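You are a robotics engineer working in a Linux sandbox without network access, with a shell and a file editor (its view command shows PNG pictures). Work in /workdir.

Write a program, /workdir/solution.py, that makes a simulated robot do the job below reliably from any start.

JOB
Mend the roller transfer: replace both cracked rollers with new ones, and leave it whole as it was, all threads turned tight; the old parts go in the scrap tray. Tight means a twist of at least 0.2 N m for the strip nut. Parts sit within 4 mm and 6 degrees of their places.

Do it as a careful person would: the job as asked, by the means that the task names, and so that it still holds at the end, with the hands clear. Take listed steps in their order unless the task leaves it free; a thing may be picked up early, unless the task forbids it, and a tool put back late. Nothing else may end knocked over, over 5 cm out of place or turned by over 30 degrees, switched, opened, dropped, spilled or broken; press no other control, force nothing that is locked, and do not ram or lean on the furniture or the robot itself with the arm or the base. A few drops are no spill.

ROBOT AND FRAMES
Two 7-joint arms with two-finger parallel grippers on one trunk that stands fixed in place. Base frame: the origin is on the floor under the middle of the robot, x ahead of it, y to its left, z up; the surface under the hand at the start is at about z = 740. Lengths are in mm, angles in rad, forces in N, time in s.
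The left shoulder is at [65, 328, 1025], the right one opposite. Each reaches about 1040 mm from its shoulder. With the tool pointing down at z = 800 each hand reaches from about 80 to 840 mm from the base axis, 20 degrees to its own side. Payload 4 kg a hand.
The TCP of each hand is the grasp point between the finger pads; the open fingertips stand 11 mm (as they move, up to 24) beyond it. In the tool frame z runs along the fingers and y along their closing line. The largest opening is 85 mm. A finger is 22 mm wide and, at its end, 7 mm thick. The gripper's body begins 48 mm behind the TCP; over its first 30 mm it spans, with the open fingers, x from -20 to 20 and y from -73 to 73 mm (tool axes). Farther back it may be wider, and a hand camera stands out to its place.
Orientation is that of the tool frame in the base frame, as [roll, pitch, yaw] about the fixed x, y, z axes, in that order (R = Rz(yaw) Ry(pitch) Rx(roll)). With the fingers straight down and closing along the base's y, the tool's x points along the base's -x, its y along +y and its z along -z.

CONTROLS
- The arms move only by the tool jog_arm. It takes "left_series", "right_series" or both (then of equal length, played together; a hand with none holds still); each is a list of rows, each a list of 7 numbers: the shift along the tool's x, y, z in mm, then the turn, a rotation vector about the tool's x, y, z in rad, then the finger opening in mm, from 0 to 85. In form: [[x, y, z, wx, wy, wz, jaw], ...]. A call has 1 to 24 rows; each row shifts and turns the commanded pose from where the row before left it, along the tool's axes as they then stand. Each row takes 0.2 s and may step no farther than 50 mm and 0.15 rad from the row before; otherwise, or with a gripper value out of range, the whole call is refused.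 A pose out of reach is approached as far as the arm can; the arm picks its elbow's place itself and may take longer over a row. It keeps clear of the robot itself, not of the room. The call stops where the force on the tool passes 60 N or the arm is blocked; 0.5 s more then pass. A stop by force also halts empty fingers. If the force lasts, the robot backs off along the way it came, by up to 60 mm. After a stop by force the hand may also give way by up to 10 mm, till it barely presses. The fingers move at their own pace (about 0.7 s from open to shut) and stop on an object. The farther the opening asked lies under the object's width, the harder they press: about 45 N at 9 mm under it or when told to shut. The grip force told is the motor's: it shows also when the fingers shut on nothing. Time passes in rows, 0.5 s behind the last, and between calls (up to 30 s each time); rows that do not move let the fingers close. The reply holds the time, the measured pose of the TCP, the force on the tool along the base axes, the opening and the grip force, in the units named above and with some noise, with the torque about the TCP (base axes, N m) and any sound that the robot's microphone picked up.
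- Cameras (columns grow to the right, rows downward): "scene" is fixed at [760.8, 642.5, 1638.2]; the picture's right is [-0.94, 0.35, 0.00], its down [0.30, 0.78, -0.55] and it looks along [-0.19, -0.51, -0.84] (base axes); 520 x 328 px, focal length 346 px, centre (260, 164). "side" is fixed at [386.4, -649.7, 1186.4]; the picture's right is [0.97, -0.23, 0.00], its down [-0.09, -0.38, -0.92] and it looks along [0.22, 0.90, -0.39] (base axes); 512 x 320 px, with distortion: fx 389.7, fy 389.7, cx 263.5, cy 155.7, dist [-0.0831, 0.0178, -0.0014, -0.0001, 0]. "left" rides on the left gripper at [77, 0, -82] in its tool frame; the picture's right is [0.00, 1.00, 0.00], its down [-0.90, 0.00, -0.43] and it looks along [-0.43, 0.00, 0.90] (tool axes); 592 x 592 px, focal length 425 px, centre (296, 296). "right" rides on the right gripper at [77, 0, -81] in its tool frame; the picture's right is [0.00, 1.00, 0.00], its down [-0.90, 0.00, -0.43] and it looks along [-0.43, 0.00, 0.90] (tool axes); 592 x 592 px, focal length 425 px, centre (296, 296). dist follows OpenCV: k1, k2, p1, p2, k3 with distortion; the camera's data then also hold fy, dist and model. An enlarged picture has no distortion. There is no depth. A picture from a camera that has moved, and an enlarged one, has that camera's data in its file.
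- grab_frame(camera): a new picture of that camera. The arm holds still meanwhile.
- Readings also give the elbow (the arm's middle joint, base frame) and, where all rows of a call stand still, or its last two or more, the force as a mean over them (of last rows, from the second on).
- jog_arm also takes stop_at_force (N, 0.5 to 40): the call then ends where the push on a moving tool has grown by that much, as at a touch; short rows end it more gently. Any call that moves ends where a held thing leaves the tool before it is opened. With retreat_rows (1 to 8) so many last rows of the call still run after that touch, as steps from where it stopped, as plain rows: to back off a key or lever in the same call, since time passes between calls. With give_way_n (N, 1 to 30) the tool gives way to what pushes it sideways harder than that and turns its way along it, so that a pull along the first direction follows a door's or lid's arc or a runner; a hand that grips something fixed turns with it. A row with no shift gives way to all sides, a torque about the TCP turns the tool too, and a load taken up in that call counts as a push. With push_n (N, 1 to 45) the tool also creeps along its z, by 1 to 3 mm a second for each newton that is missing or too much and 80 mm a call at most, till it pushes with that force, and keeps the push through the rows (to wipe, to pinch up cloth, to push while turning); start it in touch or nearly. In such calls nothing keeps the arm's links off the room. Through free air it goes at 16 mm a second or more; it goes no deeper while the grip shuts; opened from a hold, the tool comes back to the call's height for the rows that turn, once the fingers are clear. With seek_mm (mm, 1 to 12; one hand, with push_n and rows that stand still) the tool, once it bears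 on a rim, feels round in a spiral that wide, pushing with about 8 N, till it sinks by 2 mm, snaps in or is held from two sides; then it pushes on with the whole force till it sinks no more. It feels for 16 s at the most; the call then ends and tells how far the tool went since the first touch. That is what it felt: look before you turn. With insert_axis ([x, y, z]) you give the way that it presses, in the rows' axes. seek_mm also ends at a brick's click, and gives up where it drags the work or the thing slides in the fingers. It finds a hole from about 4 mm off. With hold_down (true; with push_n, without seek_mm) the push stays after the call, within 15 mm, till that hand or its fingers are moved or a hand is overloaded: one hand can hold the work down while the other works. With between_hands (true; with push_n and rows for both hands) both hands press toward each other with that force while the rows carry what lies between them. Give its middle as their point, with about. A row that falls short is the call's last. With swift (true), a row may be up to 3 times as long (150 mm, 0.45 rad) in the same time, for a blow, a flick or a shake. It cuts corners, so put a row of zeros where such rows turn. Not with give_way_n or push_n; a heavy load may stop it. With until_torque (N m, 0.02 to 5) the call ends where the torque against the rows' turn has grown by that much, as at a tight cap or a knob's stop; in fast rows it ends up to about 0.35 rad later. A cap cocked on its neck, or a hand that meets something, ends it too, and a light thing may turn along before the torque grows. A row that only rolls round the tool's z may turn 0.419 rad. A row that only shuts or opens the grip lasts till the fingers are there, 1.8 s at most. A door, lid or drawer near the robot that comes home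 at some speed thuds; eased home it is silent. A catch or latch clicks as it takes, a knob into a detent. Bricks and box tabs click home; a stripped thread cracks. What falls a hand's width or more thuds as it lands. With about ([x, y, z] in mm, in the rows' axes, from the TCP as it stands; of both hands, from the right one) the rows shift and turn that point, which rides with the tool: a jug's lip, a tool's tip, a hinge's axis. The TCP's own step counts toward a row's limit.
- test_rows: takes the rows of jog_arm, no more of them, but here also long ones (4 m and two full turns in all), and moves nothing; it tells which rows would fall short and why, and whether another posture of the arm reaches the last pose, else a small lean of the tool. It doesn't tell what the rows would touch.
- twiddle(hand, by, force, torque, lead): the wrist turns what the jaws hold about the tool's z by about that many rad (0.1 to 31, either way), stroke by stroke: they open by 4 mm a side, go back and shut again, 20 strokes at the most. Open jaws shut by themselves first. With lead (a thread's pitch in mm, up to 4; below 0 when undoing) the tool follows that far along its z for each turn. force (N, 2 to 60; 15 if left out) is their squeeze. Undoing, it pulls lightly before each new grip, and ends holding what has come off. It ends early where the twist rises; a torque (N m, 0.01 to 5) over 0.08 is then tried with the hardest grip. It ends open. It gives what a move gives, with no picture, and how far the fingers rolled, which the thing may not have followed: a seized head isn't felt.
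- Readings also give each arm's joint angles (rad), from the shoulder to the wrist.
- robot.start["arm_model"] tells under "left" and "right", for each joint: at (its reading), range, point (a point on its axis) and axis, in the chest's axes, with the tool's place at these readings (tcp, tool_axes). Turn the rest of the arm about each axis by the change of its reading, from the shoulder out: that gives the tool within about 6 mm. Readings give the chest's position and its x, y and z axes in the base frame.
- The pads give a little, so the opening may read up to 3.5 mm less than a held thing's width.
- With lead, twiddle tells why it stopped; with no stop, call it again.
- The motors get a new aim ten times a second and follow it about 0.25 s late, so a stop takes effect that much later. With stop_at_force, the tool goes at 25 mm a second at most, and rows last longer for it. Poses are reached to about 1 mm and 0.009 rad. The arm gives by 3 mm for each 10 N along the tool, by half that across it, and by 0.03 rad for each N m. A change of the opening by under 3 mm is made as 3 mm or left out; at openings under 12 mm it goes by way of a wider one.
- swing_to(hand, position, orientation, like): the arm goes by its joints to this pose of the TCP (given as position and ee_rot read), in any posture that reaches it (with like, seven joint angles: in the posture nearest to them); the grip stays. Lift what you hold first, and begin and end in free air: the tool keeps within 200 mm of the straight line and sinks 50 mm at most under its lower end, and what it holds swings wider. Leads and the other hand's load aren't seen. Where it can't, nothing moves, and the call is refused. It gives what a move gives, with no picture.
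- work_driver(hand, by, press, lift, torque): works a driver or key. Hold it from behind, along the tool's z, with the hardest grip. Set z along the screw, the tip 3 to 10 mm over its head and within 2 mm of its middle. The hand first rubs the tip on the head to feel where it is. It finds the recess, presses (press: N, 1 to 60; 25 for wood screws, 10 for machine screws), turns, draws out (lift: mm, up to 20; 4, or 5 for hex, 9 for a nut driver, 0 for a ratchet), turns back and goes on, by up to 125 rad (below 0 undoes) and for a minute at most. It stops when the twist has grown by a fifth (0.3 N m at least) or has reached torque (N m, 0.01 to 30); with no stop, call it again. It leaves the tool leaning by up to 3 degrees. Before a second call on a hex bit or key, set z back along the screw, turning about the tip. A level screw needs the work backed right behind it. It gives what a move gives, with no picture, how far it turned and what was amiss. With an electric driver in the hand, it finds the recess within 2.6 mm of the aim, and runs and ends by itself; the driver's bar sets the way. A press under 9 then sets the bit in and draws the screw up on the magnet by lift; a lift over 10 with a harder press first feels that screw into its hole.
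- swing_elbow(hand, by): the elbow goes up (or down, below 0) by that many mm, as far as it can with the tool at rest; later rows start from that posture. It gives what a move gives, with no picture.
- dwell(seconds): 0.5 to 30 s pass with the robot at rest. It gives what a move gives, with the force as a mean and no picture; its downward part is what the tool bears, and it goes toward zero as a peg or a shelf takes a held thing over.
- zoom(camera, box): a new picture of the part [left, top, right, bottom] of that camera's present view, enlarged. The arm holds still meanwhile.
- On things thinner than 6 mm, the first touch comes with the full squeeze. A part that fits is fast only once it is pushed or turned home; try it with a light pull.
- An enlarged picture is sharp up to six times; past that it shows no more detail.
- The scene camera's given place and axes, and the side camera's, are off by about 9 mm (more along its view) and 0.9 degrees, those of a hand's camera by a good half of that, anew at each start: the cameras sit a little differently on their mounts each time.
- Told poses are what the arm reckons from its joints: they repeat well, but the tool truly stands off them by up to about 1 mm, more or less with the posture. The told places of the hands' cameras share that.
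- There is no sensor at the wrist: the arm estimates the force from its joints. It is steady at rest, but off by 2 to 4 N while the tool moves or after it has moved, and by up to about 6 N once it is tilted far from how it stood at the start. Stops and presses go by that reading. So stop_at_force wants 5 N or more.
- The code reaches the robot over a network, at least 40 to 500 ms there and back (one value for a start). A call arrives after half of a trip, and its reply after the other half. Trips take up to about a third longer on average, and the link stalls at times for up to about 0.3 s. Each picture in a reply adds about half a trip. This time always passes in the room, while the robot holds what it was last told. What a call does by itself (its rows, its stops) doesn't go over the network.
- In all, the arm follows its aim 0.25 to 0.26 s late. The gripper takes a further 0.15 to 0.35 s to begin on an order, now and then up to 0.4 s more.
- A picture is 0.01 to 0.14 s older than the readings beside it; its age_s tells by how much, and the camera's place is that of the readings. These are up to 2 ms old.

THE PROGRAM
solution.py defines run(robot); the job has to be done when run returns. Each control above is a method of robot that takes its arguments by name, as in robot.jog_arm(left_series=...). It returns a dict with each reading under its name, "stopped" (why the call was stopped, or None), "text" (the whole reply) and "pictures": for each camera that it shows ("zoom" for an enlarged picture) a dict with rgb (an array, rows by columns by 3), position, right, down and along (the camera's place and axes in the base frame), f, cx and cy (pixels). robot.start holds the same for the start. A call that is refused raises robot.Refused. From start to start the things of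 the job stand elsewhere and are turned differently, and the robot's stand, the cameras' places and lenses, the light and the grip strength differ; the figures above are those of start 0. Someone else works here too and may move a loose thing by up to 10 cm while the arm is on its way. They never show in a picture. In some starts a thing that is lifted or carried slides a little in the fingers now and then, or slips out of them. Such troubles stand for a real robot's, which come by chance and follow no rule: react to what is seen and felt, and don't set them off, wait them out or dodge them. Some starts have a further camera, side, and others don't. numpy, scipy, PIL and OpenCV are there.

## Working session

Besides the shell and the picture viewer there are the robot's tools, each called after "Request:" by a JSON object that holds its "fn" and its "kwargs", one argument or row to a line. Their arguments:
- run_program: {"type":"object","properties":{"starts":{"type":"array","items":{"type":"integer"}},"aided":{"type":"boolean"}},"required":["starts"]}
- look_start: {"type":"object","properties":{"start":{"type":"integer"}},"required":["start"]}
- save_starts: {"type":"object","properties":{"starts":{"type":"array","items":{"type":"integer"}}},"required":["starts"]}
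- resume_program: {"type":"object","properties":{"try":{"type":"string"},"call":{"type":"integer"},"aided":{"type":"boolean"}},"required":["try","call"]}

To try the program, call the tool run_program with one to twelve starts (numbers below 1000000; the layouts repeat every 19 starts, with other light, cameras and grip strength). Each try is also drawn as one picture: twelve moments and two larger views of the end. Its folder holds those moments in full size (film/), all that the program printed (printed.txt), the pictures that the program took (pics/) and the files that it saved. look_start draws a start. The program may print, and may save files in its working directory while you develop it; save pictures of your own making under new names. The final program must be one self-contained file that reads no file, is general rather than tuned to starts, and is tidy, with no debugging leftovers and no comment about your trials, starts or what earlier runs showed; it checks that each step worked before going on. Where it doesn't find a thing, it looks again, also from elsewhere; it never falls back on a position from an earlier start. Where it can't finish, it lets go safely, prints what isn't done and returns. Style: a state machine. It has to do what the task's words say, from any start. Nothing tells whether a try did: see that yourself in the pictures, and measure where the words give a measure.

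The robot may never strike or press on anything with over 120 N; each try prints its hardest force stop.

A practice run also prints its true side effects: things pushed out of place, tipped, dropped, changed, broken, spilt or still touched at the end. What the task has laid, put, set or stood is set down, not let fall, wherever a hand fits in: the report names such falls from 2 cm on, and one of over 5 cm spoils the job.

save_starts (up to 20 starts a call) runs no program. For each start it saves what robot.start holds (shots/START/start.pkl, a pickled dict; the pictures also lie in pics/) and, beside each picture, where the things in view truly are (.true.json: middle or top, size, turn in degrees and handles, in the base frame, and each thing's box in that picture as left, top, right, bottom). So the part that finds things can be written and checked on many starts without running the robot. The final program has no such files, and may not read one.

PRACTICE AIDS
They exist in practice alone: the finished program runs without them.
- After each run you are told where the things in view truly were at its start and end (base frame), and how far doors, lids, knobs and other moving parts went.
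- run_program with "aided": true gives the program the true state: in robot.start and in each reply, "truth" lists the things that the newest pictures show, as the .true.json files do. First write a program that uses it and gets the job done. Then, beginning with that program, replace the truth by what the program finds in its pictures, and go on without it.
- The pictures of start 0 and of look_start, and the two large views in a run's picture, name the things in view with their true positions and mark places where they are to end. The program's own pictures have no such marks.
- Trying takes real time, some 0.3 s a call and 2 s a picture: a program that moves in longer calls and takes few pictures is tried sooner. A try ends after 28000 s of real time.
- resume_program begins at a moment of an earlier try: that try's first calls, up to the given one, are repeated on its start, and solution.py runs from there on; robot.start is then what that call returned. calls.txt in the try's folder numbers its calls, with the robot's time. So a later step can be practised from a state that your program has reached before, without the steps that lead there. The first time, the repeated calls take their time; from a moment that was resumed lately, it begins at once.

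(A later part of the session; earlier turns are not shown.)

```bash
        """Notes where the held part is as the hand parts with it."""
        part, self.part = self.part, None
        pose = self.pose @ self.hold
        part.pose = level(pose.p, pose.yaw)
        return part

    def tool_for(self, pose):
        """The tool's pose that puts the held part at this one."""
        return pose @ self.hold.inverse()

    # --- pictures

    def view_of(self, picture):
        tool = told_camera(picture).moved(-self.camera_offset) @ CAMERA_MOUNT.inverse()
        return View(picture, tool, self.mount, self.read('width'), self.gain)

    def look(self):
        return self.view_of(self.robot.grab_frame(camera=self.side)['pictures'][self.side])

    def zoom(self, view, point, radius):
        """An enlarged picture of what lies round a point of the present view."""
        size = view.rgb.shape[0]
        half = int(np.clip(radius * view.f / view.camera.local(point)[2], size / 12, size / 3))
        u, v = np.clip(view.project(point), half, size - half).astype(int).tolist()
        reply = self.robot.zoom(camera=self.side, box=[u - half, v - half, u + half, v + half])
        return self.view_of(reply['pictures']['zoom'])

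    def viewpoint(self, point, distance, yaw, lean):
        """A pose that shows a point over the fingers, a little above the picture's middle."""
        axes = tool_axes(yaw, lean)
        return self.drawn_in(Pose(point - axes @ self.mount.at(distance * unit(np.array([0, -0.15, 1]))), axes))

    def measure_hold(self):
        """Sees how the held part sits in the fingers; tells whether it could."""
        kind, view = self.part.kind, self.look()
        expected = view.tool @ self.hold
        shifts = [(x, 0, z, 0, pitch, 0) for pitch in (0, 0.15, -0.15) for x in (0, 4, -4, 9, -9) for z in (0, -4)]
        guesses = [expected.nudged(shift) for shift in shifts]
        if kind is NUT:
            guesses = [pose.turned(yaw) for pose in guesses for yaw in (0, 0.26)]
        sigma = [5, 0.7, 3, 1e-4, 0.1, 0.2 if kind is NUT else 0.01]
        found = best_fit([view], guesses, kind.model, kind.colour, sigma, good=0.85)
        if found.support < 0.5:
            return False
        if kind in (NUT, STRIP):
            view = self.zoom(view, found.pose.at([0 if kind is NUT else 14, 0, 3]), 24)
            sigma = [2, 0.7, 2, 1e-4, 0.05, 0.1] if kind is NUT else [2, 0.7, 2, 1e-4, 1e-3, 1e-3]
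            closer = fit([view], found.pose, kind.model, kind.colour, sigma, (10, 6, 3, 2, 2))
            found = closer if closer.support > 0.5 else found
        if kind is NUT:
            found = Fit(found.pose.nudged([0, 0, 0, 0, 0, -expected.twist_to(found.pose)[5]]), found.support)
        self.hold = view.tool.inverse() @ found.pose
        return True
E
cat > src/f_job.py <<'E'


# ---------------------------------------------------------------- the job

class Job:
    """The state machine. Each state does one step and returns the state that follows."""

    TRIES = 6
    CARRY_Z = 88.    # over the table: the middle of a carried part
    CLEAR_Z = 125.   # over the table: the TCP of an empty hand on its way

    def __init__(self, robot):
        self.robot = robot
        readings = dict(robot.start)
        self.arms = [Arm(robot, side, readings) for side in ('left', 'right')]
        self.arm = None
        self.table, self.transfer, self.tray = TABLE_GUESS, None, None
        sides = (-STRIP_X, STRIP_X)
        self.nuts = [Part(NUT, level([x, 0, NUT_Z]), 'seated') for x in sides]
        self.strips = [Part(STRIP, level([x, 0, STRIP_Z], np.pi / 2), 'seated') for x in sides]
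        self.old_rollers, self.new_rollers = [], []

    @property
    def parts(self):
        return self.nuts + self.strips + self.old_rollers + self.new_rollers

    def run(self):
        state, failures = self.go_home, 0
        while state:
            try:
                state, failures = state(), 0
            except (Trouble, self.robot.Refused) as trouble:
                failures += 1
                print(f'{state.__name__}: {trouble}')
                self.let_go()
                if failures >= self.TRIES:
                    state = None
        self.finish()

    # --- states

    def go_home(self):
        for arm in self.arms:
            arm.swing_home()
        return self.find_the_transfer

    def find_the_transfer(self):
        self.transfer = self.search(np.array([600., 0., 0.]), find_transfer)
        if self.transfer is None:
            raise Trouble('the transfer is not to be seen')
        return self.calibrate

    def calibrate(self):
        """Calibrates each hand's camera on the transfer, and sees which rollers are cracked."""
        for arm in [self.arm] + [other for other in self.arms if other is not self.arm]:
            if arm.transfer is None:
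                view = self.calibrate_camera(self.use(arm))
                seats = [level([0, y, ROLLER_Z]) for y in SLOTS_Y]
                cracked = [seat for seat in seats if slot_colour(view, arm.transfer @ seat) == 'brown']
                if len(cracked) == 2:
                    self.old_rollers = [Part(OLD_ROLLER, seat, 'seated') for seat in cracked]
                    self.new_rollers = [Part(NEW_ROLLER, seat, 'loose') for seat in cracked]
        if not self.old_rollers:
            self.arm.transfer = None
            raise Trouble('it is not plain which two rollers are cracked')
        return self.take_stock

    def take_stock(self):
        """Finds the new rollers and the tray before anything is taken apart."""
        for part in self.new_rollers:
            if part.pose is None:
                self.locate(part)
        self.locate_tray()
        return self.take_off_nut

    def take_off_nut(self):
        return self.take_off(self.nuts, self.unscrew) or self.take_off_strip

    def take_off_strip(self):
        return self.take_off(self.strips, self.lift_strip) or self.scrap_roller

    def take_off(self, parts, loosen):
        """Takes the next of these parts off the transfer and lays it on the table."""
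        for part in parts:
            if part.state == 'seated':
                loosen(self.use(self.arm_for(self.transfer.at(part.seat.p))), part)
            elif part.state == 'loose':
                self.pick_up(part)
            else:
                continue
            self.park(self.arm)
            part.state = 'parked'
            return self.take_off_nut
        return None

    def scrap_roller(self):
        part = next((part for part in self.old_rollers if part.state != 'done'), None)
        if part is None:
            return self.fit_roller
        lane = self.free_lane()
        arm = self.use(self.arm_for(self.tray.p))
        if part.state == 'seated':
            pose = arm.facing(arm.transfer @ part.seat)
            self.take(arm, part, pose, self.lean(arm, part.kind, [pose, arm.facing(lane)]))
        else:
            self.pick_up(part, arm, lane)
        self.carry(arm, arm.facing(lane).at_height(self.table + self.CARRY_Z))
        self.set_down(arm, arm.facing(lane))
        part.state = 'done'
        return self.scrap_roller

    def fit_roller(self):
        part = next((part for part in self.new_rollers if part.state != 'done'), None)
        if part is None:
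            return self.fit_strip
        arm = self.arm_for(part.pose.p)
        seat = arm.facing(arm.transfer @ part.seat)
        self.pick_up(part, arm, seat)
        self.insert(arm, seat, 24, [(0, 0, 0), (1.5, 0, 0), (-1.5, 0, 0), (0, 2, 0), (0, -2, 0)])
        self.release(arm)
        self.check_seated(arm, part)
        return self.fit_roller

    def fit_strip(self):
        part = next((part for part in self.strips[::-1] if part.state != 'done'), None)
        if part is None:
            return self.fit_nut
        arm = self.arm_for(self.transfer.at(part.seat.p))
        seat = arm.facing(self.seat_of(arm, part))
        self.pick_up(part, arm, seat, least_lean=0.3)
        self.insert(arm, seat, 29, search_pattern(0.012))
        self.release(arm)
        self.check_seated(arm, part)
        return self.fit_strip

    def fit_nut(self):
        part = next((part for part in self.nuts[::-1] if part.state != 'done'), None)
        if part is None:
            return self.inspect
        arm = self.arm_for(self.transfer.at(part.seat.p))
        seat = self.seat_of(arm, part)
        lean, stroke = self.plan_strokes(arm, seat)
        start = level(seat.p + UP * THREAD_LEAD * THREAD_TURNS, arm.heading(seat.p) + stroke / 2)
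        self.pick_up(part, arm, start, least_lean=lean)
        self.insert(arm, start, 11, search_pattern(0))
        self.screw_on(arm, stroke)
        self.check_seated(arm, part)
        return self.fit_nut

    def inspect(self):
        return None

    # --- the hands

    def arm_for(self, point):
        return min(self.arms, key=lambda arm: spacing(arm.shoulder, point))

    def use(self, arm):
        """Clears the other arm out of this one's way."""
        if self.arm not in (None, arm):
            self.rise(self.arm)
            self.arm.swing_home()
        self.arm = arm
        return arm

    def rise(self, arm, height=200.):
        if arm.aim.p[2] < self.table + height:
            arm.travel(arm.drawn_in(arm.aim.at_height(self.table + height)), self.table + self.CLEAR_Z)

    def lean(self, arm, kind, poses, least=0.):
        carried = [pose.at_height(max(pose.p[2], self.table + self.CARRY_Z)) for pose in poses]
        lean = arm.lean_for(kind, carried, least)
        if lean is None:
            raise Trouble(f'the {arm.side} hand does not reach far enough with the {kind.name}')
        return lean

    def let_go(self):
        """After trouble: lays down what is held, and lifts the hand clear."""
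        arm = self.arm
        for _ in range(3):
            try:
                if arm and arm.part:
                    self.park(arm)
                elif arm and arm.pose.p[2] < self.table + self.CLEAR_Z - 5:
                    arm.set_jaw(min(max(arm.read('width'), arm.jaw, 20) + 10, OPEN))
                    arm.feel(self.table + self.CLEAR_Z - arm.pose.p[2], 15)
                return
            except (Trouble, self.robot.Refused) as trouble:
                print(f'letting go: {trouble}')

    def finish(self):
        if self.arm:
            self.rise(self.arm)
            self.arm.swing_home()
        undone = [str(part) for part in self.parts if part.state != 'done']
        print('Not done: ' + ', '.join(undone) if undone else 'The transfer is mended.')

    # --- looking

    def calibrate_camera(self, arm):
        """Looks at the transfer from several sides; returns the view from straight above."""
        middle = self.transfer.at([0, 0, STRIP_Z])
        views = []
        for turn, lean, distance in ((0, 0.45, 310), (1.3, 0.6, 270), (1.3, 0, 260), (0, 0, 250),
                                     (-1.3, 0, 260), (-1.3, 0.6, 270), (0, 0.8, 240)):
            pose = arm.viewpoint(middle, distance, arm.heading(middle) + turn, lean)
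            arm.travel(pose, self.table + self.CLEAR_Z, jaw=OPEN)
            views.append(arm.look())
        rough = fit(views[:1], self.transfer, transfer_model, 'green', [10, 10, 12, 1e-4, 1e-4, 0.05], (24, 16, 8, 4, 2))
        found, mount = fit_mount(views, rough.pose, CAMERA_MOUNT)
        if found.support < 0.8:
            raise Trouble(f'the views of the {arm.side} camera do not agree')
        arm.mount, arm.transfer = mount, found.pose
        self.transfer, self.table = found.pose, found.pose.p[2]
        tops = self.transfer.at([[[x, y, ROLLER_Z + 13] for x in range(-40, 41, 5)] for y in SLOTS_Y])
        colours = np.median(views[0].colours(tops), 1)
        gain = 200 / np.median(colours[np.argsort(colours[:, 2])[3:]], 0)
        arm.gain = arm.gain * gain
        views[0].rgb *= gain
        return views[0]

    def overview(self, point, arm=None):
        """A view straight down on a point of the table, from high up."""
        point = np.array([point[0], point[1], self.table])
        arm = self.use(arm or self.arm_for(point))
        arm.travel(arm.viewpoint(point, 380, 0, 0.3), self.table + self.CLEAR_Z, jaw=OPEN)
        return arm.look()

    def search(self, near, find):
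        """Looks the table over, beginning at a point, until find(view, point) gives something."""
        middle = near if self.transfer is None else self.transfer.p
        grid = [middle + [x, y, 0] for x in (20, -170) for y in (-480, -240, 0, 240, 480)]
        first = np.array([np.clip(near[0], middle[0] - 170, middle[0] + 60), near[1], 0])
        for point in [first] + sorted(grid, key=lambda point: spacing(point, near)):
            found = find(self.overview(point), point)
            if found is not None:
                return found
        return None

    def beside_transfer(self, arm):
        """The table beyond the transfer's end, on an arm's side."""
        return self.transfer.p + [0, 300 * np.sign(arm.shoulder[1]), 0]

    def locate_tray(self):
        def find(view, point):
            rough = find_tray(view, point, self.table)
            if rough is not None and spacing(rough.p, point) > 40:
                view = self.overview(rough.p)
                rough = find_tray(view, rough.p, self.table)
            return rough and measure_tray(view, rough)

        self.tray = self.search(self.tray.p if self.tray else self.beside_transfer(self.arms[0]), find)
        if self.tray is None:
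            raise Trouble('the scrap tray is not to be seen')

    def is_taken(self, part, pose):
        """Whether what lies at a pose is known to be another part."""
        others = [other.pose for other in self.parts if other is not part and other.kind is part.kind and other.pose]
        if part.kind is NEW_ROLLER:
            others += [self.transfer @ level([0, y, ROLLER_Z]) for y in SLOTS_Y if y != part.seat.p[1]]
        return any(np.linalg.norm(other.p - pose.p) < 10 for other in others)

    def look_closely(self, part, guess, arm=None):
        """Measures a part from just over where it is thought to lie; None if it is not there."""
        kind = part.kind
        for _ in range(3):
            arm = self.use(arm if arm and spacing(arm.shoulder, guess.p) < 800 else self.arm_for(guess.p))
            guess = level(guess.p, self.transfer.yaw) if kind is NUT else arm.facing(level(guess.p, guess.yaw))
            hover = arm.drawn_in((guess @ grasp(kind, 0.3)).raised(125))
            arm.travel(hover, self.table + self.CLEAR_Z, jaw=OPEN)
            view = arm.look()
            fits = [measure_lying(view, kind, guess, self.table)]
            if fits[0].support < 0.75 or self.is_taken(part, fits[0].pose):
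                fits = [measure_lying(view, kind, rough, self.table)
                        for rough in spot(view, kind, self.table, guess.p, 200)]
            poses = [pose for pose, support in fits if support > 0.6 and not self.is_taken(part, pose)]
            if not poses:
                return None
            off, guess = spacing(poses[0].p, guess.p), poses[0]
            if off < 20:
                break
        return guess

    def locate(self, part, arm=None):
        """Finds a loose part: where it was last, or else anywhere on the table."""
        def find(view, point):
            for rough in spot(view, part.kind, self.table, point, 320):
                found = measure_lying(view, part.kind, rough, self.table)
                pose = found.pose if found.support > 0.5 else rough
                if not self.is_taken(part, pose):
                    pose = self.look_closely(part, pose)
                    if pose:
                        return pose
            return None

        pose = part.pose and self.look_closely(part, part.pose.at_height(self.table + part.kind.rest)
                                               if part.pose.p[2] > self.table + 70 else part.pose, arm)
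        pose = pose or self.search(part.pose.p if part.pose else self.beside_transfer(self.arms[1]), find)
        if pose is None:
            raise Trouble(f'the {part} is not to be seen')
        part.pose = pose
        return pose

    def free_lane(self):
        """Where the next old roller should lie in the tray."""
        self.locate_tray()
        done = sum(part.state == 'done' for part in self.old_rollers)
        return self.tray @ level([0, 20 if done else -20, 4 + OLD_ROLLER.rest])

    def seat_of(self, arm, part):
        seat = arm.transfer @ part.seat
        return seat if part.felt_seat is None else seat.moved((part.felt_seat - seat.p) * [1, 1, 0])

    def note_seat(self, arm, part, tool):
        """Keeps where the held part was while it still sat on its stud."""
        felt = (tool @ arm.hold).p
        if spacing(felt, arm.transfer.at(part.seat.p)) < 2.5:
            part.felt_seat = felt

    def check_seated(self, arm, part):
        part.pose = arm.transfer @ part.seat
        pose = self.look_closely(part, part.pose, arm)
        if pose is None or np.linalg.norm(pose.p - part.pose.p) > 3.5:
            raise Trouble(f'the {part} does not sit in its place')
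        part.state = 'done'

    # --- handling

    def reach_round(self, arm, kind, tool):
        """Brings the open fingers down round a part and shuts them."""
        arm.travel(tool.raised(28), self.table + self.CLEAR_Z, jaw=kind.opening)
        if arm.feel(-28) and arm.pose.p[2] > tool.p[2] + 3:
            raise Trouble(f'the fingers met something on their way to the {kind.name}')
        arm.set_jaw(0)
        if not arm.grips(kind):
            raise Trouble(f'the fingers did not get hold of the {kind.name}')

    def take(self, arm, part, pose, lean):
        """Grips a part and lifts it free; returns where the tool gripped it."""
        grip = grasp(part.kind, lean)
        self.reach_round(arm, part.kind, pose @ grip)
        gripped = arm.pose
        arm.part, arm.hold, part.state = part, grip.inverse(), 'loose'
        if arm.feel(29, 25):
            arm.forget()
            raise Trouble(f'the {part} does not come free')
        return gripped

    def pick_up(self, part, arm=None, target=None, least_lean=0.):
        """Finds a loose part and takes it, in a grip that will also do at the target."""
        pose = self.locate(part, arm)
        arm = self.use(arm or self.arm)
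        pose = level(pose.p, self.transfer.yaw) if part.kind is NUT else arm.facing(level(pose.p, pose.yaw))
        self.take(arm, part, pose, self.lean(arm, part.kind, [pose, arm.facing(target or pose)], least_lean))

    def carry(self, arm, pose):
        arm.travel(arm.tool_for(pose), arm.tool_for(pose.at_height(self.table + self.CARRY_Z)).p[2])

    def lower(self, arm, pose):
        """Lowers the held part till it touches; returns how far over a pose it stays."""
        arm.feel(pose.p[2] - 4 - (arm.pose @ arm.hold).p[2])
        return (arm.pose @ arm.hold).p[2] - pose.p[2]

    def release(self, arm):
        part = arm.forget()
        arm.set_jaw(part.kind.opening)
        arm.move(arm.aim.raised(30))

    def set_down(self, arm, pose):
        self.carry(arm, pose.raised(22))
        if self.lower(arm, pose) > 6:
            arm.move(arm.aim.raised(20))
            raise Trouble(f'something is in the way under the {arm.part}')
        self.release(arm)

    def park(self, arm):
        """Lays the held part on the table in front of the transfer."""
        part = arm.part
        if part.kind is NUT:
            place = level([-125, -45 * np.sign(part.seat.p[0]), NUT.rest])
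        else:
            place = level([-190 + 20 * np.sign(part.seat.p[0]), 0, part.kind.rest], np.pi / 2)
        self.set_down(arm, arm.facing(arm.transfer @ place))

    def insert(self, arm, seat, above, offsets):
        """Lowers the held part into its seat; where it meets something, tries a little aside."""
        self.carry(arm, seat.raised(above + 4))
        for x, y, yaw in offsets:
            arm.measure_hold()
            arm.settle(arm.tool_for(seat.nudged([x, y, above, 0, 0, yaw])))
            if self.lower(arm, seat) < 3:
                return
            arm.move(arm.tool_for(seat.raised(above + 4)), step=10)
        raise Trouble(f'the {arm.part} does not go into its place')

    def lift_strip(self, arm, part):
        pose = arm.facing(arm.transfer @ part.seat)
        gripped = self.take(arm, part, pose, self.lean(arm, STRIP, [pose], 0.3))
        if arm.measure_hold():
            self.note_seat(arm, part, gripped)

    # --- the nuts

    def plan_strokes(self, arm, seat):
        """The lean and the widest stroke with which an arm can turn a nut."""
        for lean, stroke in ((0, 1.5), (0.15, 0.75), (0.3, 0.75), (0.3, 0.5), (0.45, 0.5), (0.6, 0.25)):
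            ends = [level(seat.p + UP * 20, arm.heading(seat.p) + side * stroke * np.pi / 2) for side in (-1, 0, 1)]
            if all(arm.reaches(end @ grasp(NUT, lean)) for end in ends):
                return lean, stroke * np.pi
        raise Trouble('a nut is out of reach')

    def turn_back(self, arm, start, about, angle):
        """Opens at start, turns the empty fingers round the nut and shuts them again."""
        poses = [pose.at_height(start.p[2]) for pose in arm.spin(start, about, angle, 0.44)]
        arm.play([(start, 0), (start, NUT.opening)] + [(pose, NUT.opening) for pose in poses]
                 + [(poses[-1], NUT.opening), (poses[-1], 0)], swift=True)
        if not arm.grips(NUT):
            raise Trouble('the fingers have lost the nut')

    def unscrew(self, arm, part):
        seat = arm.transfer @ part.seat
        lean, stroke = self.plan_strokes(arm, seat)
        grip = grasp(NUT, lean)
        self.reach_round(arm, NUT, level(seat.p, arm.heading(seat.p) - stroke / 2) @ grip)
        for _ in range(int((THREAD_TURNS + 3) * 2 * np.pi / stroke)):
            poses = arm.spin(arm.aim, seat.p, stroke, 0.44)
            end = poses[-1]
            if arm.play([(pose, 0) for pose in poses + [end, end.raised(4.5)]], swift=True):
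                raise Trouble(f'the {part} does not turn')
            if arm.pose.p[2] > end.p[2] + 3:
                arm.move(end)
                on_stud = arm.pose
                arm.part, arm.hold, part.state = part, grip.inverse(), 'loose'
                if not arm.feel(14, 12):
                    if arm.measure_hold():
                        self.note_seat(arm, part, on_stud)
                    return
                arm.part, part.state = None, 'seated'
            self.turn_back(arm, end, seat.p, -stroke)
        raise Trouble(f'the {part} does not come off')

    def screw_on(self, arm, stroke):
        """Turns the held nut, which sits on its stud, until it is tight."""
        about = arm.forget().pose.p
        first, turned = tool_yaw(arm.aim.R), 0.
        while turned < (THREAD_TURNS + 3) * 2 * np.pi:
            push = 1.5 if turned < 2.5 * np.pi else 0.
            start = arm.aim
            poses = arm.spin(start.raised(-push), about, -stroke, 0.145)
            stopped = arm.play([(pose, 0) for pose in poses], until_torque=0.3)
            angle = (first - tool_yaw(arm.aim.R) + 0.5) % (2 * np.pi) - 0.5
            turned += angle
            self.turn_back(arm, arm.aim.raised(push), about, angle)
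            if stopped and self.tighten(arm, about):
                arm.set_jaw(NUT.opening)
                arm.move(arm.aim.raised(30))
                return
            self.rewind(arm, about, first)
        raise Trouble('the nut does not get tight')

    def rewind(self, arm, about, yaw):
        angle = wrap(yaw - tool_yaw(arm.aim.R))
        if abs(angle) > 0.1:
            self.turn_back(arm, arm.aim, about, angle)

    def tighten(self, arm, about):
        """Turns the nut on in small steps; tells whether the twist has shown it to be tight."""
        twists = []
        for _ in range(14):
            arm.play([(pose, 0) for pose in arm.spin(arm.aim, about, -0.05, 0.1)])
            twists.append(arm.read('moment')[2])
            if min(twists[-2:]) > 0.48 and len(twists) > 1:
                return True
        return np.median(twists[-5:]) > 0.4


def search_pattern(yaw):
    """Offsets (x, y, yaw) to try round a stud, the nearest first."""
    offsets = [(0, 0, 0)] + [(0, 0, turn * yaw) for turn in (1, -1, 2, -2) if yaw]
    for radius, count in ((1.5, 6), (3., 10)):
        offsets += [(radius * np.cos(a), radius * np.sin(a), 0) for a in np.arange(count) * 2 * np.pi / count]
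    return offsets


def run(robot):
    Job(robot).run()
E
cat > dev/debug.py <<'E'


# ================= DEBUG LAYER (development only)
import pickle, time, traceback, os
np.set_printoptions(precision=2, suppress=True, linewidth=200)
DBG = dict(n=0, calls=0, truth=None, tag='')
def _tw(p): return np.r_[p.p, np.degrees(rotvec(p.R))]
class Tap:
    def __init__(s, robot): s._r = robot; s.start = robot.start; s.Refused = robot.Refused
    def __getattr__(s, name):
        f = getattr(s._r, name)
        def g(**k):
            DBG['calls'] += 1
            try: r = f(**k)
            except s.Refused as e: print('   REFUSED', name, e); raise
            if r.get('truth') is not None and name in ('grab_frame', 'zoom'): DBG['truth'] = r['truth']
            if 'time' in r: DBG['t'] = r['time']
            if name in ('jog_arm', 'swing_to'):
                h = k.get('hand') or ('left' if 'left_series' in k else 'right')
                base = ('time', 'left_', 'right_', 'chest', 'left j', 'right j')
                x = [l for l in r['text'].split('\n') if l and not l.startswith(base)]
                opts = {a: b for a, b in k.items() if not a.endswith('series') and a not in ('position', 'orientation', 'like', 'hand')}
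                print(f"      #{DBG['calls']} t{r['time']:.0f} {h[0]} {name[:5]} n{len(k.get(h+'_series', []))} {opts or ''} p{r[h+'_position']} F{r[h+'_ft_force']} M{r[h+'_moment']} w{r[h+'_width']}/{r[h+'_finger_force']}", (r[h+'_joint angles'] if name == 'swing_to' else ''), str(x)[:150] if x else '')
            return r
        return g
def _wrap(cls, name, after=None, before=None):
    f = getattr(cls, name)
    def g(s, *a, **k):
        if before: before(s, *a, **k)
        r = f(s, *a, **k)
        if after: after(s, r, *a, **k)
        return r
    g.__name__ = name
    setattr(cls, name, g)
TRUE_NAME = {'nut': 'strip nut', 'strip': 'guide strip', 'new roller': 'white roller', 'cracked roller': 'cracked roller'}
def _true(kind, p):
    c = [t for t in DBG['truth'] or [] if t['name'] == TRUE_NAME.get(kind, kind) and 'centre' in t]
    if not c: return ''
    t = min(c, key=lambda t: np.linalg.norm(np.array(t['centre']) - p))
    return f"err {p - t['centre']} yaw {t['yaw']} tilt {t['tilt']}"
def _saved(arm, view, picture):
    DBG['n'] += 1; n = 'v%03d' % DBG['n']
    pickle.dump(dict(picture={k: v for k, v in picture.items() if k != 'rgb'}, png=cv2.imencode('.png', picture['rgb'][..., ::-1])[1].tobytes(), tool=(view.tool.p, view.tool.R), mount=(arm.mount.p, arm.mount.R), width=view.width, gain=arm.gain, truth=DBG['truth'], tag=DBG['tag'], side=arm.side,
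                     hold=arm.part and (arm.hold.p, arm.hold.R), transfer=arm.transfer and (arm.transfer.p, arm.transfer.R)), open(n + '.pkl', 'wb'))
    print(f"    {n} #{DBG['calls']} {arm.side[0]} {DBG['tag']} f{view.f:.0f} at {view.tool.p}")
_wrap(Arm, 'view_of', _saved)
_wrap(Arm, 'measure_hold', lambda s, r: print('    HOLD', s.part, r, s.hold.p, 'pitch %.2f yaw %.2f' % (np.degrees(np.arcsin((s.pose @ s.hold).R[2, 0])), np.degrees(np.arcsin(s.hold.R[1, 0]))), _true(s.part.kind.name, (s.pose @ s.hold).p)), lambda s: DBG.update(tag='hold ' + s.part.kind.name))
_wrap(Arm, 'settle', lambda s, r, goal: print('    SETTLED', s.pose.twist_to(goal) * [1, 1, 1, 57.3, 57.3, 57.3]))
_wrap(Job, 'calibrate_camera', lambda s, r, arm: print('    CAL', arm.side, _tw(arm.transfer), CAMERA_MOUNT.twist_to(arm.mount) * [1, 1, 1, 57.3, 57.3, 57.3], arm.gain), lambda s, arm: DBG.update(tag='cal'))
_wrap(Job, 'look_closely', lambda s, r, part, *a, **k: print('    SEEN', part, r and _tw(r), r and _true(part.kind.name, r.p)), lambda s, part, *a, **k: DBG.update(tag='close ' + part.kind.name))
_wrap(Job, 'overview', None, lambda s, *a, **k: DBG.update(tag='overview'))
_wrap(Job, 'locate_tray', lambda s, r: print('    TRAY', _tw(s.tray), _true('scrap tray', s.tray.p + UP * 20)))
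_wrap(Job, 'lower', lambda s, r, arm, pose: print('    LOWERED', arm.part, round(r, 1)))
_wrap(Job, 'note_seat', lambda s, r, arm, part, tool: print('    SEAT', part, (tool @ arm.hold).p - arm.transfer.at(part.seat.p)))
_wrap(Job, 'plan_strokes', lambda s, r, *a: print('    STROKES', r))
_fit0 = best_fit
def best_fit(*a, **k):
    r = _fit0(*a, **k); print('      fit', a[2].__name__, _tw(r.pose), round(r.support, 2)); return r
def _state(name):
    def before(s):
        print(f"STATE {name} #{DBG['calls']} t{DBG.get('t', 0):.0f} wall {time.time() - DBG['t0']:.0f}")
    _wrap(Job, name, None, before)
for _n in [n for n in 'go_home find_the_transfer calibrate take_stock take_off_nut take_off_strip scrap_roller fit_roller fit_strip fit_nut inspect let_go finish'.split() if hasattr(Job, n)]: _state(_n)
def run(robot):
    DBG['t0'] = time.time()
    try: Job(Tap(robot)).run()
    except Exception: print(traceback.format_exc())
E
cat > build.sh <<'E'
#!/bin/bash
# build.sh [debug [extra.py]]
cd /workdir
cat src/a_base.py src/b_view.py src/c_fit.py src/d_parts.py src/e_arm.py src/f_job.py > /tmp/sol.py
if [ "$1" = debug ]; then cat dev/debug.py >> /tmp/sol.py; fi
if [ -n "$2" ]; then cat "$2" >> /tmp/sol.py; fi
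python3 -m py_compile /tmp/sol.py && cp /tmp/sol.py solution.py && wc -l solution.py
python3 -m pyflakes solution.py 2>/dev/null
E
chmod +x build.sh; ./build.sh debug
```

```text
1295 solution.py
```

Request:
{"fn": "run_program", "kwargs": {
  "starts": [0,3,9],
  "aided": true
}}

```text
start 0: the program ran to its end; ended at 138 s after 63 calls; force stops 0; side effects: none; picture: runs/011_start0/film.png
truly, at the start (base frame, mm): white roller middle [620.0, 260.0, 777.0], turned -90.0 degrees; white roller middle [650.0, -114.0, 765.0], turned -90.0 degrees; white roller middle [620.0, 172.0, 777.0], turned -90.0 degrees; white roller middle [620.0, 128.0, 777.0], turned -90.0 degrees; white roller middle [650.0, -166.0, 765.0], turned -90.0 degrees; white roller middle [620.0, 40.0, 777.0], turned -90.0 degrees; guide strip middle [551.0, 150.0, 792.0], turned -90.0 degrees; guide strip middle [689.0, 150.0, 792.0], turned -90.0 degrees; strip nut middle [551.0, 150.0, 805.0], turned -90.0 degrees; strip nut middle [689.0, 150.0, 805.0], turned -90.0 degrees; cracked roller middle [620.0, 216.0, 777.0], turned -90.0 degrees; cracked roller middle [620.0, 84.0, 777.0], turned -90.0 degrees; scrap tray top [551.0, 470.0, 744.0], turned -103.0 degrees; scrap tray middle [551.0, 470.0, 760.0], turned -103.0 degrees
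truly, at the end (base frame, mm): white roller middle [620.0, 260.0, 777.0], turned -90.0 degrees; white roller middle [650.0, -114.0, 765.0], turned -90.0 degrees; white roller middle [620.0, 172.0, 777.0], turned -90.0 degrees; white roller middle [620.0, 128.0, 777.0], turned -90.0 degrees; white roller middle [650.0, -166.0, 765.0], turned -90.0 degrees; white roller middle [620.0, 40.0, 777.0], turned -90.0 degrees; guide strip middle [551.0, 150.0, 792.0], turned -90.0 degrees; guide strip middle [689.0, 150.0, 792.0], turned -90.0 degrees; strip nut middle [551.0, 150.0, 805.0], turned -90.0 degrees; strip nut middle [689.0, 150.0, 805.0], turned -90.0 degrees; cracked roller middle [620.0, 216.0, 777.0], turned -90.0 degrees; cracked roller middle [620.0, 84.0, 777.0], turned -90.0 degrees; scrap tray top [551.0, 470.0, 744.0], turned -103.0 degrees; scrap tray middle [551.0, 470.0, 760.0], turned -103.0 degrees
.04, -0.12, 0.2] w85.2/0.0  ['right hand out of reach, approached as far as the arm can: row 4 (row 4: joint 7 at its end (1 is at the shoulder); short by 12.0 mm and 0.105 rad)'
take_stock: the right hand did not get where it was sent
STATE let_go #53 t109 wall 133
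STATE take_stock #53 t109 wall 133
      #54 t110 r jog_a n4  p[574.7, -149.4, 1019.2] F[-0.5, -0.9, -0.9] M[0.32, -0.08, -0.02] w85.2/0.1  
    v023 #55 r overview f425 at [ 574.64 -149.35 1018.94]
      fit roller_model [ 625.95 -153.36  761.42   13.53   23.57  -63.9 ] 0.28
      #56 t114 r jog_a n8  p[593.7, -145.9, 967.8] F[-0.5, 1.2, 0.1] M[-0.11, -0.06, 0.0] w85.2/0.0  ['right hand out of reach, approached as far as the arm can: row 4 (row 4: joint 7 at its end (1 is at the shoulder); short by 12.0 mm and 0.105 rad)'
take_stock: the right hand did not get where it was sent
STATE let_go #56 t114 wall 139
STATE take_stock #56 t114 wall 139
      #57 t115 r jog_a n4  p[575.5, -149.1, 1018.5] F[0.5, 0.2, 0.1] M[0.15, -0.02, -0.07] w85.2/0.0  
    v024 #58 r overview f425 at [ 575.35 -149.37 1018.58]
      fit roller_model [ 623.05 -152.56  734.37    1.98    3.47  -62.66] 0.29
      #59 t119 r jog_a n8  p[594.6, -145.4, 967.1] F[-1.6, -0.5, 0.2] M[-0.05, -0.32, 0.2] w85.2/0.2  ['right hand out of reach, approached as far as the arm can: row 4 (row 4: joint 7 at its end (1 is at the shoulder); short by 12.0 mm and 0.105 rad)'
take_stock: the right hand did not get where it was sent
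STATE let_go #59 t119 wall 146
STATE take_stock #59 t119 wall 146
      #60 t120 r jog_a n4  p[575.3, -149.2, 1018.6] F[-1.1, 0.0, 0.3] M[0.12, -0.25, -0.02] w85.2/0.0  
    v025 #61 r overview f425 at [ 574.96 -149.37 1018.52]
      fit roller_model [ 636.06 -137.39  716.72   -5.38  -12.83  -36.51] 0.2
      #62 t124 r jog_a n6  p[604.7, -142.6, 954.4] F[-1.0, -0.2, -1.0] M[0.16, -0.16, 0.05] w85.2/0.0  ['right hand out of reach, approached as far as the arm can: row 4 (row 4: joint 7 at its end (1 is at the shoulder); short by 21.0 mm and 0.122 rad)'
take_stock: the right hand did not get where it was sent
STATE let_go #62 t124 wall 152
STATE finish #62 t124 wall 152
      #63 t138 r swing n0  p[354.4, -454.7, 1044.9] F[-0.5, -0.8, -1.3] M[0.3, -0.17, 0.31] w85.2/0.1 [-0.363, 0.044, 0.037, 1.82, 0.003, 1.278, 0.002] 
Not done: nut (x -69, y +0), nut (x +69, y +0), strip (x -69, y +0), strip (x +69, y +0), cracked roller (x +0, y +66), cracked roller (x +0, y -66), new roller (x +0, y +66), new roller (x +0, y -66)

start 3: the program ran to its end; ended at 1035 s after 436 calls; force stops 0; side effects: none; picture: runs/011_start3/film.png
truly, at the start (base frame, mm): white roller middle [670.0, 110.0, 777.0], turned -90.0 degrees; white roller middle [700.0, -264.0, 765.0], turned -90.0 degrees; white roller middle [670.0, 22.0, 777.0], turned -90.0 degrees; white roller middle [670.0, -22.0, 777.0], turned -90.0 degrees; white roller middle [700.0, -316.0, 765.0], turned -90.0 degrees; white roller middle [670.0, -110.0, 777.0], turned -90.0 degrees; guide strip middle [601.0, 0.0, 792.0], turned -90.0 degrees; guide strip middle [739.0, 0.0, 792.0], turned -90.0 degrees; strip nut middle [601.0, 0.0, 805.0], turned -90.0 degrees; strip nut middle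 [739.0, 0.0, 805.0], turned -90.0 degrees; cracked roller middle [670.0, 66.0, 777.0], turned -90.0 degrees; cracked roller middle [670.0, -66.0, 777.0], turned -90.0 degrees; scrap tray top [640.0, 337.0, 744.0], turned -101.0 degrees; scrap tray middle [640.0, 337.0, 760.0], turned -101.0 degrees
truly, at the end (base frame, mm): white roller middle [670.0, 110.0, 777.0], turned -90.0 degrees; white roller middle [669.0, 66.0, 777.0], turned -90.0 degrees; white roller middle [670.0, 22.0, 777.0], turned -90.0 degrees; white roller middle [670.0, -22.0, 777.0], turned -90.0 degrees; white roller middle [669.0, -66.0, 777.0], turned -90.0 degrees; white roller middle [670.0, -110.0, 777.0], turned -90.0 degrees; guide strip middle [601.0, 0.0, 792.0], turned -90.0 degrees; guide strip middle [739.0, -1.0, 792.0], turned -90.0 degrees; strip nut middle [601.0, 0.0, 805.0], turned 140.0 degrees; strip nut middle [739.0, 0.0, 805.0], turned -29.0 degrees; cracked roller middle [633.0, 292.0, 757.0], turned 82.0 degrees; cracked roller middle [642.0, 357.0, 757.0], turned -100.0 degrees; scrap tray top [641.0, 337.0, 744.0], turned -101.0 degrees; scrap tray middle [641.0, 337.0, 760.0], turned -101.0 degrees
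.4, 0.5] M[-0.06, 0.05, 0.12] w38.1/0.0  
      #423 t1008 l jog_a n1  p[600.5, -0.7, 833.1] F[0.9, -0.7, 0.6] M[-0.13, 0.02, 0.09] w25.9/50.9  
      #424 t1010 l jog_a n10 {'stop_at_force': 25} p[600.6, -0.8, 833.3] F[1.0, -0.8, 0.5] M[0.17, 0.13, 0.02] w25.9/50.4  ["stopped in row 8 (left hand): the force on the tool changed by as much as was asked; the commanded pose now lies on the row's line, as far along as 
fit_nut: the nut (x -69, y +0) does not come free
STATE let_go #424 t1010 wall 1349
      #425 t1011 l jog_a n1  p[600.6, -0.4, 833.2] F[1.1, 0.3, 0.4] M[-0.09, 0.11, 0.15] w35.5/0.1  
      #426 t1014 l jog_a n11 {'stop_at_force': 15} p[600.8, 0.2, 865.6] F[1.2, 0.5, -0.4] M[-0.04, 0.08, 0.04] w35.5/0.0  
STATE fit_nut #426 t1014 wall 1353
    STROKES (0, 4.71238898038469)
      #427 t1016 l jog_a n3  p[594.2, 0.1, 893.5] F[1.7, 0.0, -0.7] M[0.01, 0.21, 0.23] w85.1/0.0  
    v060 #428 l close nut f425 at [593.85   0.49 893.4 ]
      fit nut_model [585.3   -2.06 704.76   0.24  -0.1  -14.68] 0.34
      fit nut_model [600.16  -0.65 809.47   0.01   0.21   4.94] 0.88
      fit nut_model [740.26  -0.14 788.84  -0.35   0.12  16.72] 0.5
    SEEN nut (x -69, y +0) [600.16  -0.65 809.47   0.01   0.21   4.94] err [-0.84 -0.65  4.47] yaw 140.0 tilt 0
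      #429 t1018 l jog_a n5  p[600.2, -0.0, 857.8] F[1.2, 0.3, -0.4] M[-0.03, 0.15, 0.14] w38.1/0.1  
      #430 t1021 l jog_a n10 {'stop_at_force': 7.0} p[600.7, -0.4, 829.6] F[0.9, 0.1, 0.4] M[0.01, 0.06, 0.03] w38.1/0.0  
      #431 t1022 l jog_a n1  p[600.7, -0.9, 829.6] F[1.4, -1.1, 0.3] M[-0.33, 0.08, 0.06] w25.9/50.5  
      #432 t1024 l jog_a n10 {'stop_at_force': 25} p[600.7, -0.7, 829.9] F[1.0, -0.2, 0.1] M[-0.17, 0.14, 0.09] w25.6/51.4  ["stopped in row 7 (left hand): the force on the tool changed by as much as was asked; the commanded pose now lies on the row's line, as far along as 
fit_nut: the nut (x -69, y +0) does not come free
STATE let_go #432 t1024 wall 1368
      #433 t1026 l jog_a n1  p[600.9, -0.2, 829.9] F[1.2, 0.4, 0.1] M[-0.09, 0.16, 0.12] w35.5/0.0  
      #434 t1029 l jog_a n12 {'stop_at_force': 15} p[600.5, -0.4, 865.3] F[1.2, 0.3, -0.4] M[0.0, 0.2, 0.05] w35.5/0.1  
STATE finish #434 t1029 wall 1373
      #435 t1030 l jog_a n2  p[599.9, 0.5, 939.8] F[1.4, -0.4, -0.9] M[0.22, 0.12, 0.16] w35.5/0.1  
      #436 t1035 l swing n0  p[354.5, 454.9, 1045.0] F[-0.1, -0.8, -0.6] M[0.12, -0.25, 0.11] w35.5/0.1 [-0.356, 0.047, 0.052, 1.817, -0.003, 1.283, 0.007] 
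Not done: nut (x -69, y +0)

start 9: the program ran to its end; ended at 165 s after 84 calls; force stops 0; side effects: none; picture: runs/011_start9/film.png
truly, at the start (base frame, mm): white roller middle [570.0, 260.0, 777.0], turned -90.0 degrees; white roller middle [600.0, -113.0, 765.0], turned -90.0 degrees; white roller middle [570.0, 172.0, 777.0], turned -90.0 degrees; white roller middle [570.0, 128.0, 777.0], turned -90.0 degrees; white roller middle [600.0, -166.0, 765.0], turned -90.0 degrees; white roller middle [570.0, 40.0, 777.0], turned -90.0 degrees; guide strip middle [501.0, 150.0, 792.0], turned -90.0 degrees; guide strip middle [639.0, 150.0, 792.0], turned -90.0 degrees; strip nut middle [501.0, 150.0, 805.0], turned -90.0 degrees; strip nut middle [639.0, 150.0, 805.0], turned -90.0 degrees; cracked roller middle [570.0, 216.0, 777.0], turned -90.0 degrees; cracked roller middle [570.0, 84.0, 777.0], turned -90.0 degrees; scrap tray top [570.0, 470.0, 744.0], turned -71.0 degrees; scrap tray middle [570.0, 470.0, 760.0], turned -71.0 degrees
truly, at the end (base frame, mm): white roller middle [570.0, 260.0, 777.0], turned -90.0 degrees; white roller middle [600.0, -113.0, 765.0], turned -90.0 degrees; white roller middle [570.0, 172.0, 777.0], turned -90.0 degrees; white roller middle [570.0, 128.0, 777.0], turned -90.0 degrees; white roller middle [600.0, -166.0, 765.0], turned -90.0 degrees; white roller middle [570.0, 40.0, 777.0], turned -90.0 degrees; guide strip middle [501.0, 150.0, 792.0], turned -90.0 degrees; guide strip middle [639.0, 150.0, 792.0], turned -90.0 degrees; strip nut middle [501.0, 150.0, 805.0], turned -90.0 degrees; strip nut middle [639.0, 150.0, 805.0], turned -90.0 degrees; cracked roller middle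 [570.0, 216.0, 777.0], turned -90.0 degrees; cracked roller middle [570.0, 84.0, 777.0], turned -90.0 degrees; scrap tray top [570.0, 470.0, 744.0], turned -71.0 degrees; scrap tray middle [570.0, 470.0, 760.0], turned -71.0 degrees
  
    v027 #62 l cal f425 at [488.76 178.22 987.56]
      #63 t124 l jog_a n10  p[509.9, 73.2, 934.5] F[-0.1, -1.1, 0.1] M[-0.09, 0.17, 0.07] w85.3/0.0  
    v028 #64 l cal f425 at [509.46  73.09 934.79]
      #65 t126 l jog_a n5  p[564.4, 152.2, 955.4] F[-0.6, -1.1, -0.2] M[0.07, 0.01, 0.01] w85.3/0.1  
    v029 #66 l cal f425 at [564.5  152.64 954.85]
      #67 t130 l jog_a n10  p[562.5, 154.9, 945.3] F[-2.5, -1.0, 0.8] M[0.11, -0.29, 0.25] w85.3/0.1  
    v030 #68 l cal f425 at [561.83 154.59 945.04]
      #69 t133 l jog_a n10  p[563.2, 154.3, 950.1] F[0.9, 0.1, -0.2] M[0.0, 0.19, 0.14] w85.3/0.0  ['left hand out of reach, approached as far as the arm can: row 7 (row 7: joint 6, 7 at its end (1 is at the shoulder); short by 2.0 mm and 0.122 rad)
    v031 #70 l cal f425 at [562.83 154.17 950.29]
      #71 t136 l jog_a n5  p[521.2, 240.6, 931.1] F[-1.5, -1.1, 1.0] M[0.13, 0.09, 0.38] w85.3/0.0  
calibrate: the left hand did not get where it was sent
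STATE let_go #71 t136 wall 151
STATE calibrate #71 t136 wall 151
      #72 t138 l jog_a n6  p[489.2, 180.6, 987.0] F[-1.7, 0.3, 0.7] M[-0.13, -0.05, 0.06] w85.3/0.0  
    v032 #73 l cal f425 at [488.75 180.45 987.2 ]
      #74 t142 l jog_a n10  p[508.7, 73.6, 934.6] F[0.1, 0.0, 0.1] M[-0.18, 0.32, -0.04] w85.3/0.1  
    v033 #75 l cal f425 at [508.23  73.35 934.49]
      #76 t144 l jog_a n5  p[565.4, 152.9, 955.8] F[-0.4, -0.2, 0.0] M[0.02, -0.07, 0.12] w85.3/0.1  
    v034 #77 l cal f425 at [564.29 152.09 954.8 ]
      #78 t147 l jog_a n10  p[561.9, 154.5, 945.6] F[0.7, -1.7, 1.0] M[0.2, 0.17, 0.15] w85.3/0.1  
    v035 #79 l cal f425 at [561.39 154.15 945.56]
      #80 t150 l jog_a n10  p[563.2, 154.6, 950.5] F[0.0, -0.6, 0.7] M[0.11, 0.12, 0.18] w85.3/0.2  ['left hand out of reach, approached as far as the arm can: row 7 (row 7: joint 6, 7 at its end (1 is at the shoulder); short by 2.0 mm and 0.122 rad)
    v036 #81 l cal f425 at [562.61 154.44 950.64]
      #82 t153 l jog_a n5  p[521.3, 241.5, 930.3] F[-1.1, -0.5, 0.4] M[-0.03, 0.11, 0.36] w85.3/0.1  
calibrate: the left hand did not get where it was sent
STATE let_go #82 t153 wall 168
STATE finish #82 t153 wall 168
      #83 t154 l jog_a n1  p[521.2, 242.0, 940.0] F[-3.0, -0.9, -0.3] M[0.04, -0.08, 0.36] w85.3/0.0  
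      #84 t165 l swing n0  p[354.8, 454.9, 1044.7] F[-0.2, -1.4, -0.9] M[0.3, 0.03, 0.01] w85.3/0.1 [-0.466, 0.045, -0.065, 1.82, 0.003, 1.272, 0.005] 
Not done: nut (x -69, y +0), nut (x +69, y +0), strip (x -69, y +0), strip (x +69, y +0)
```

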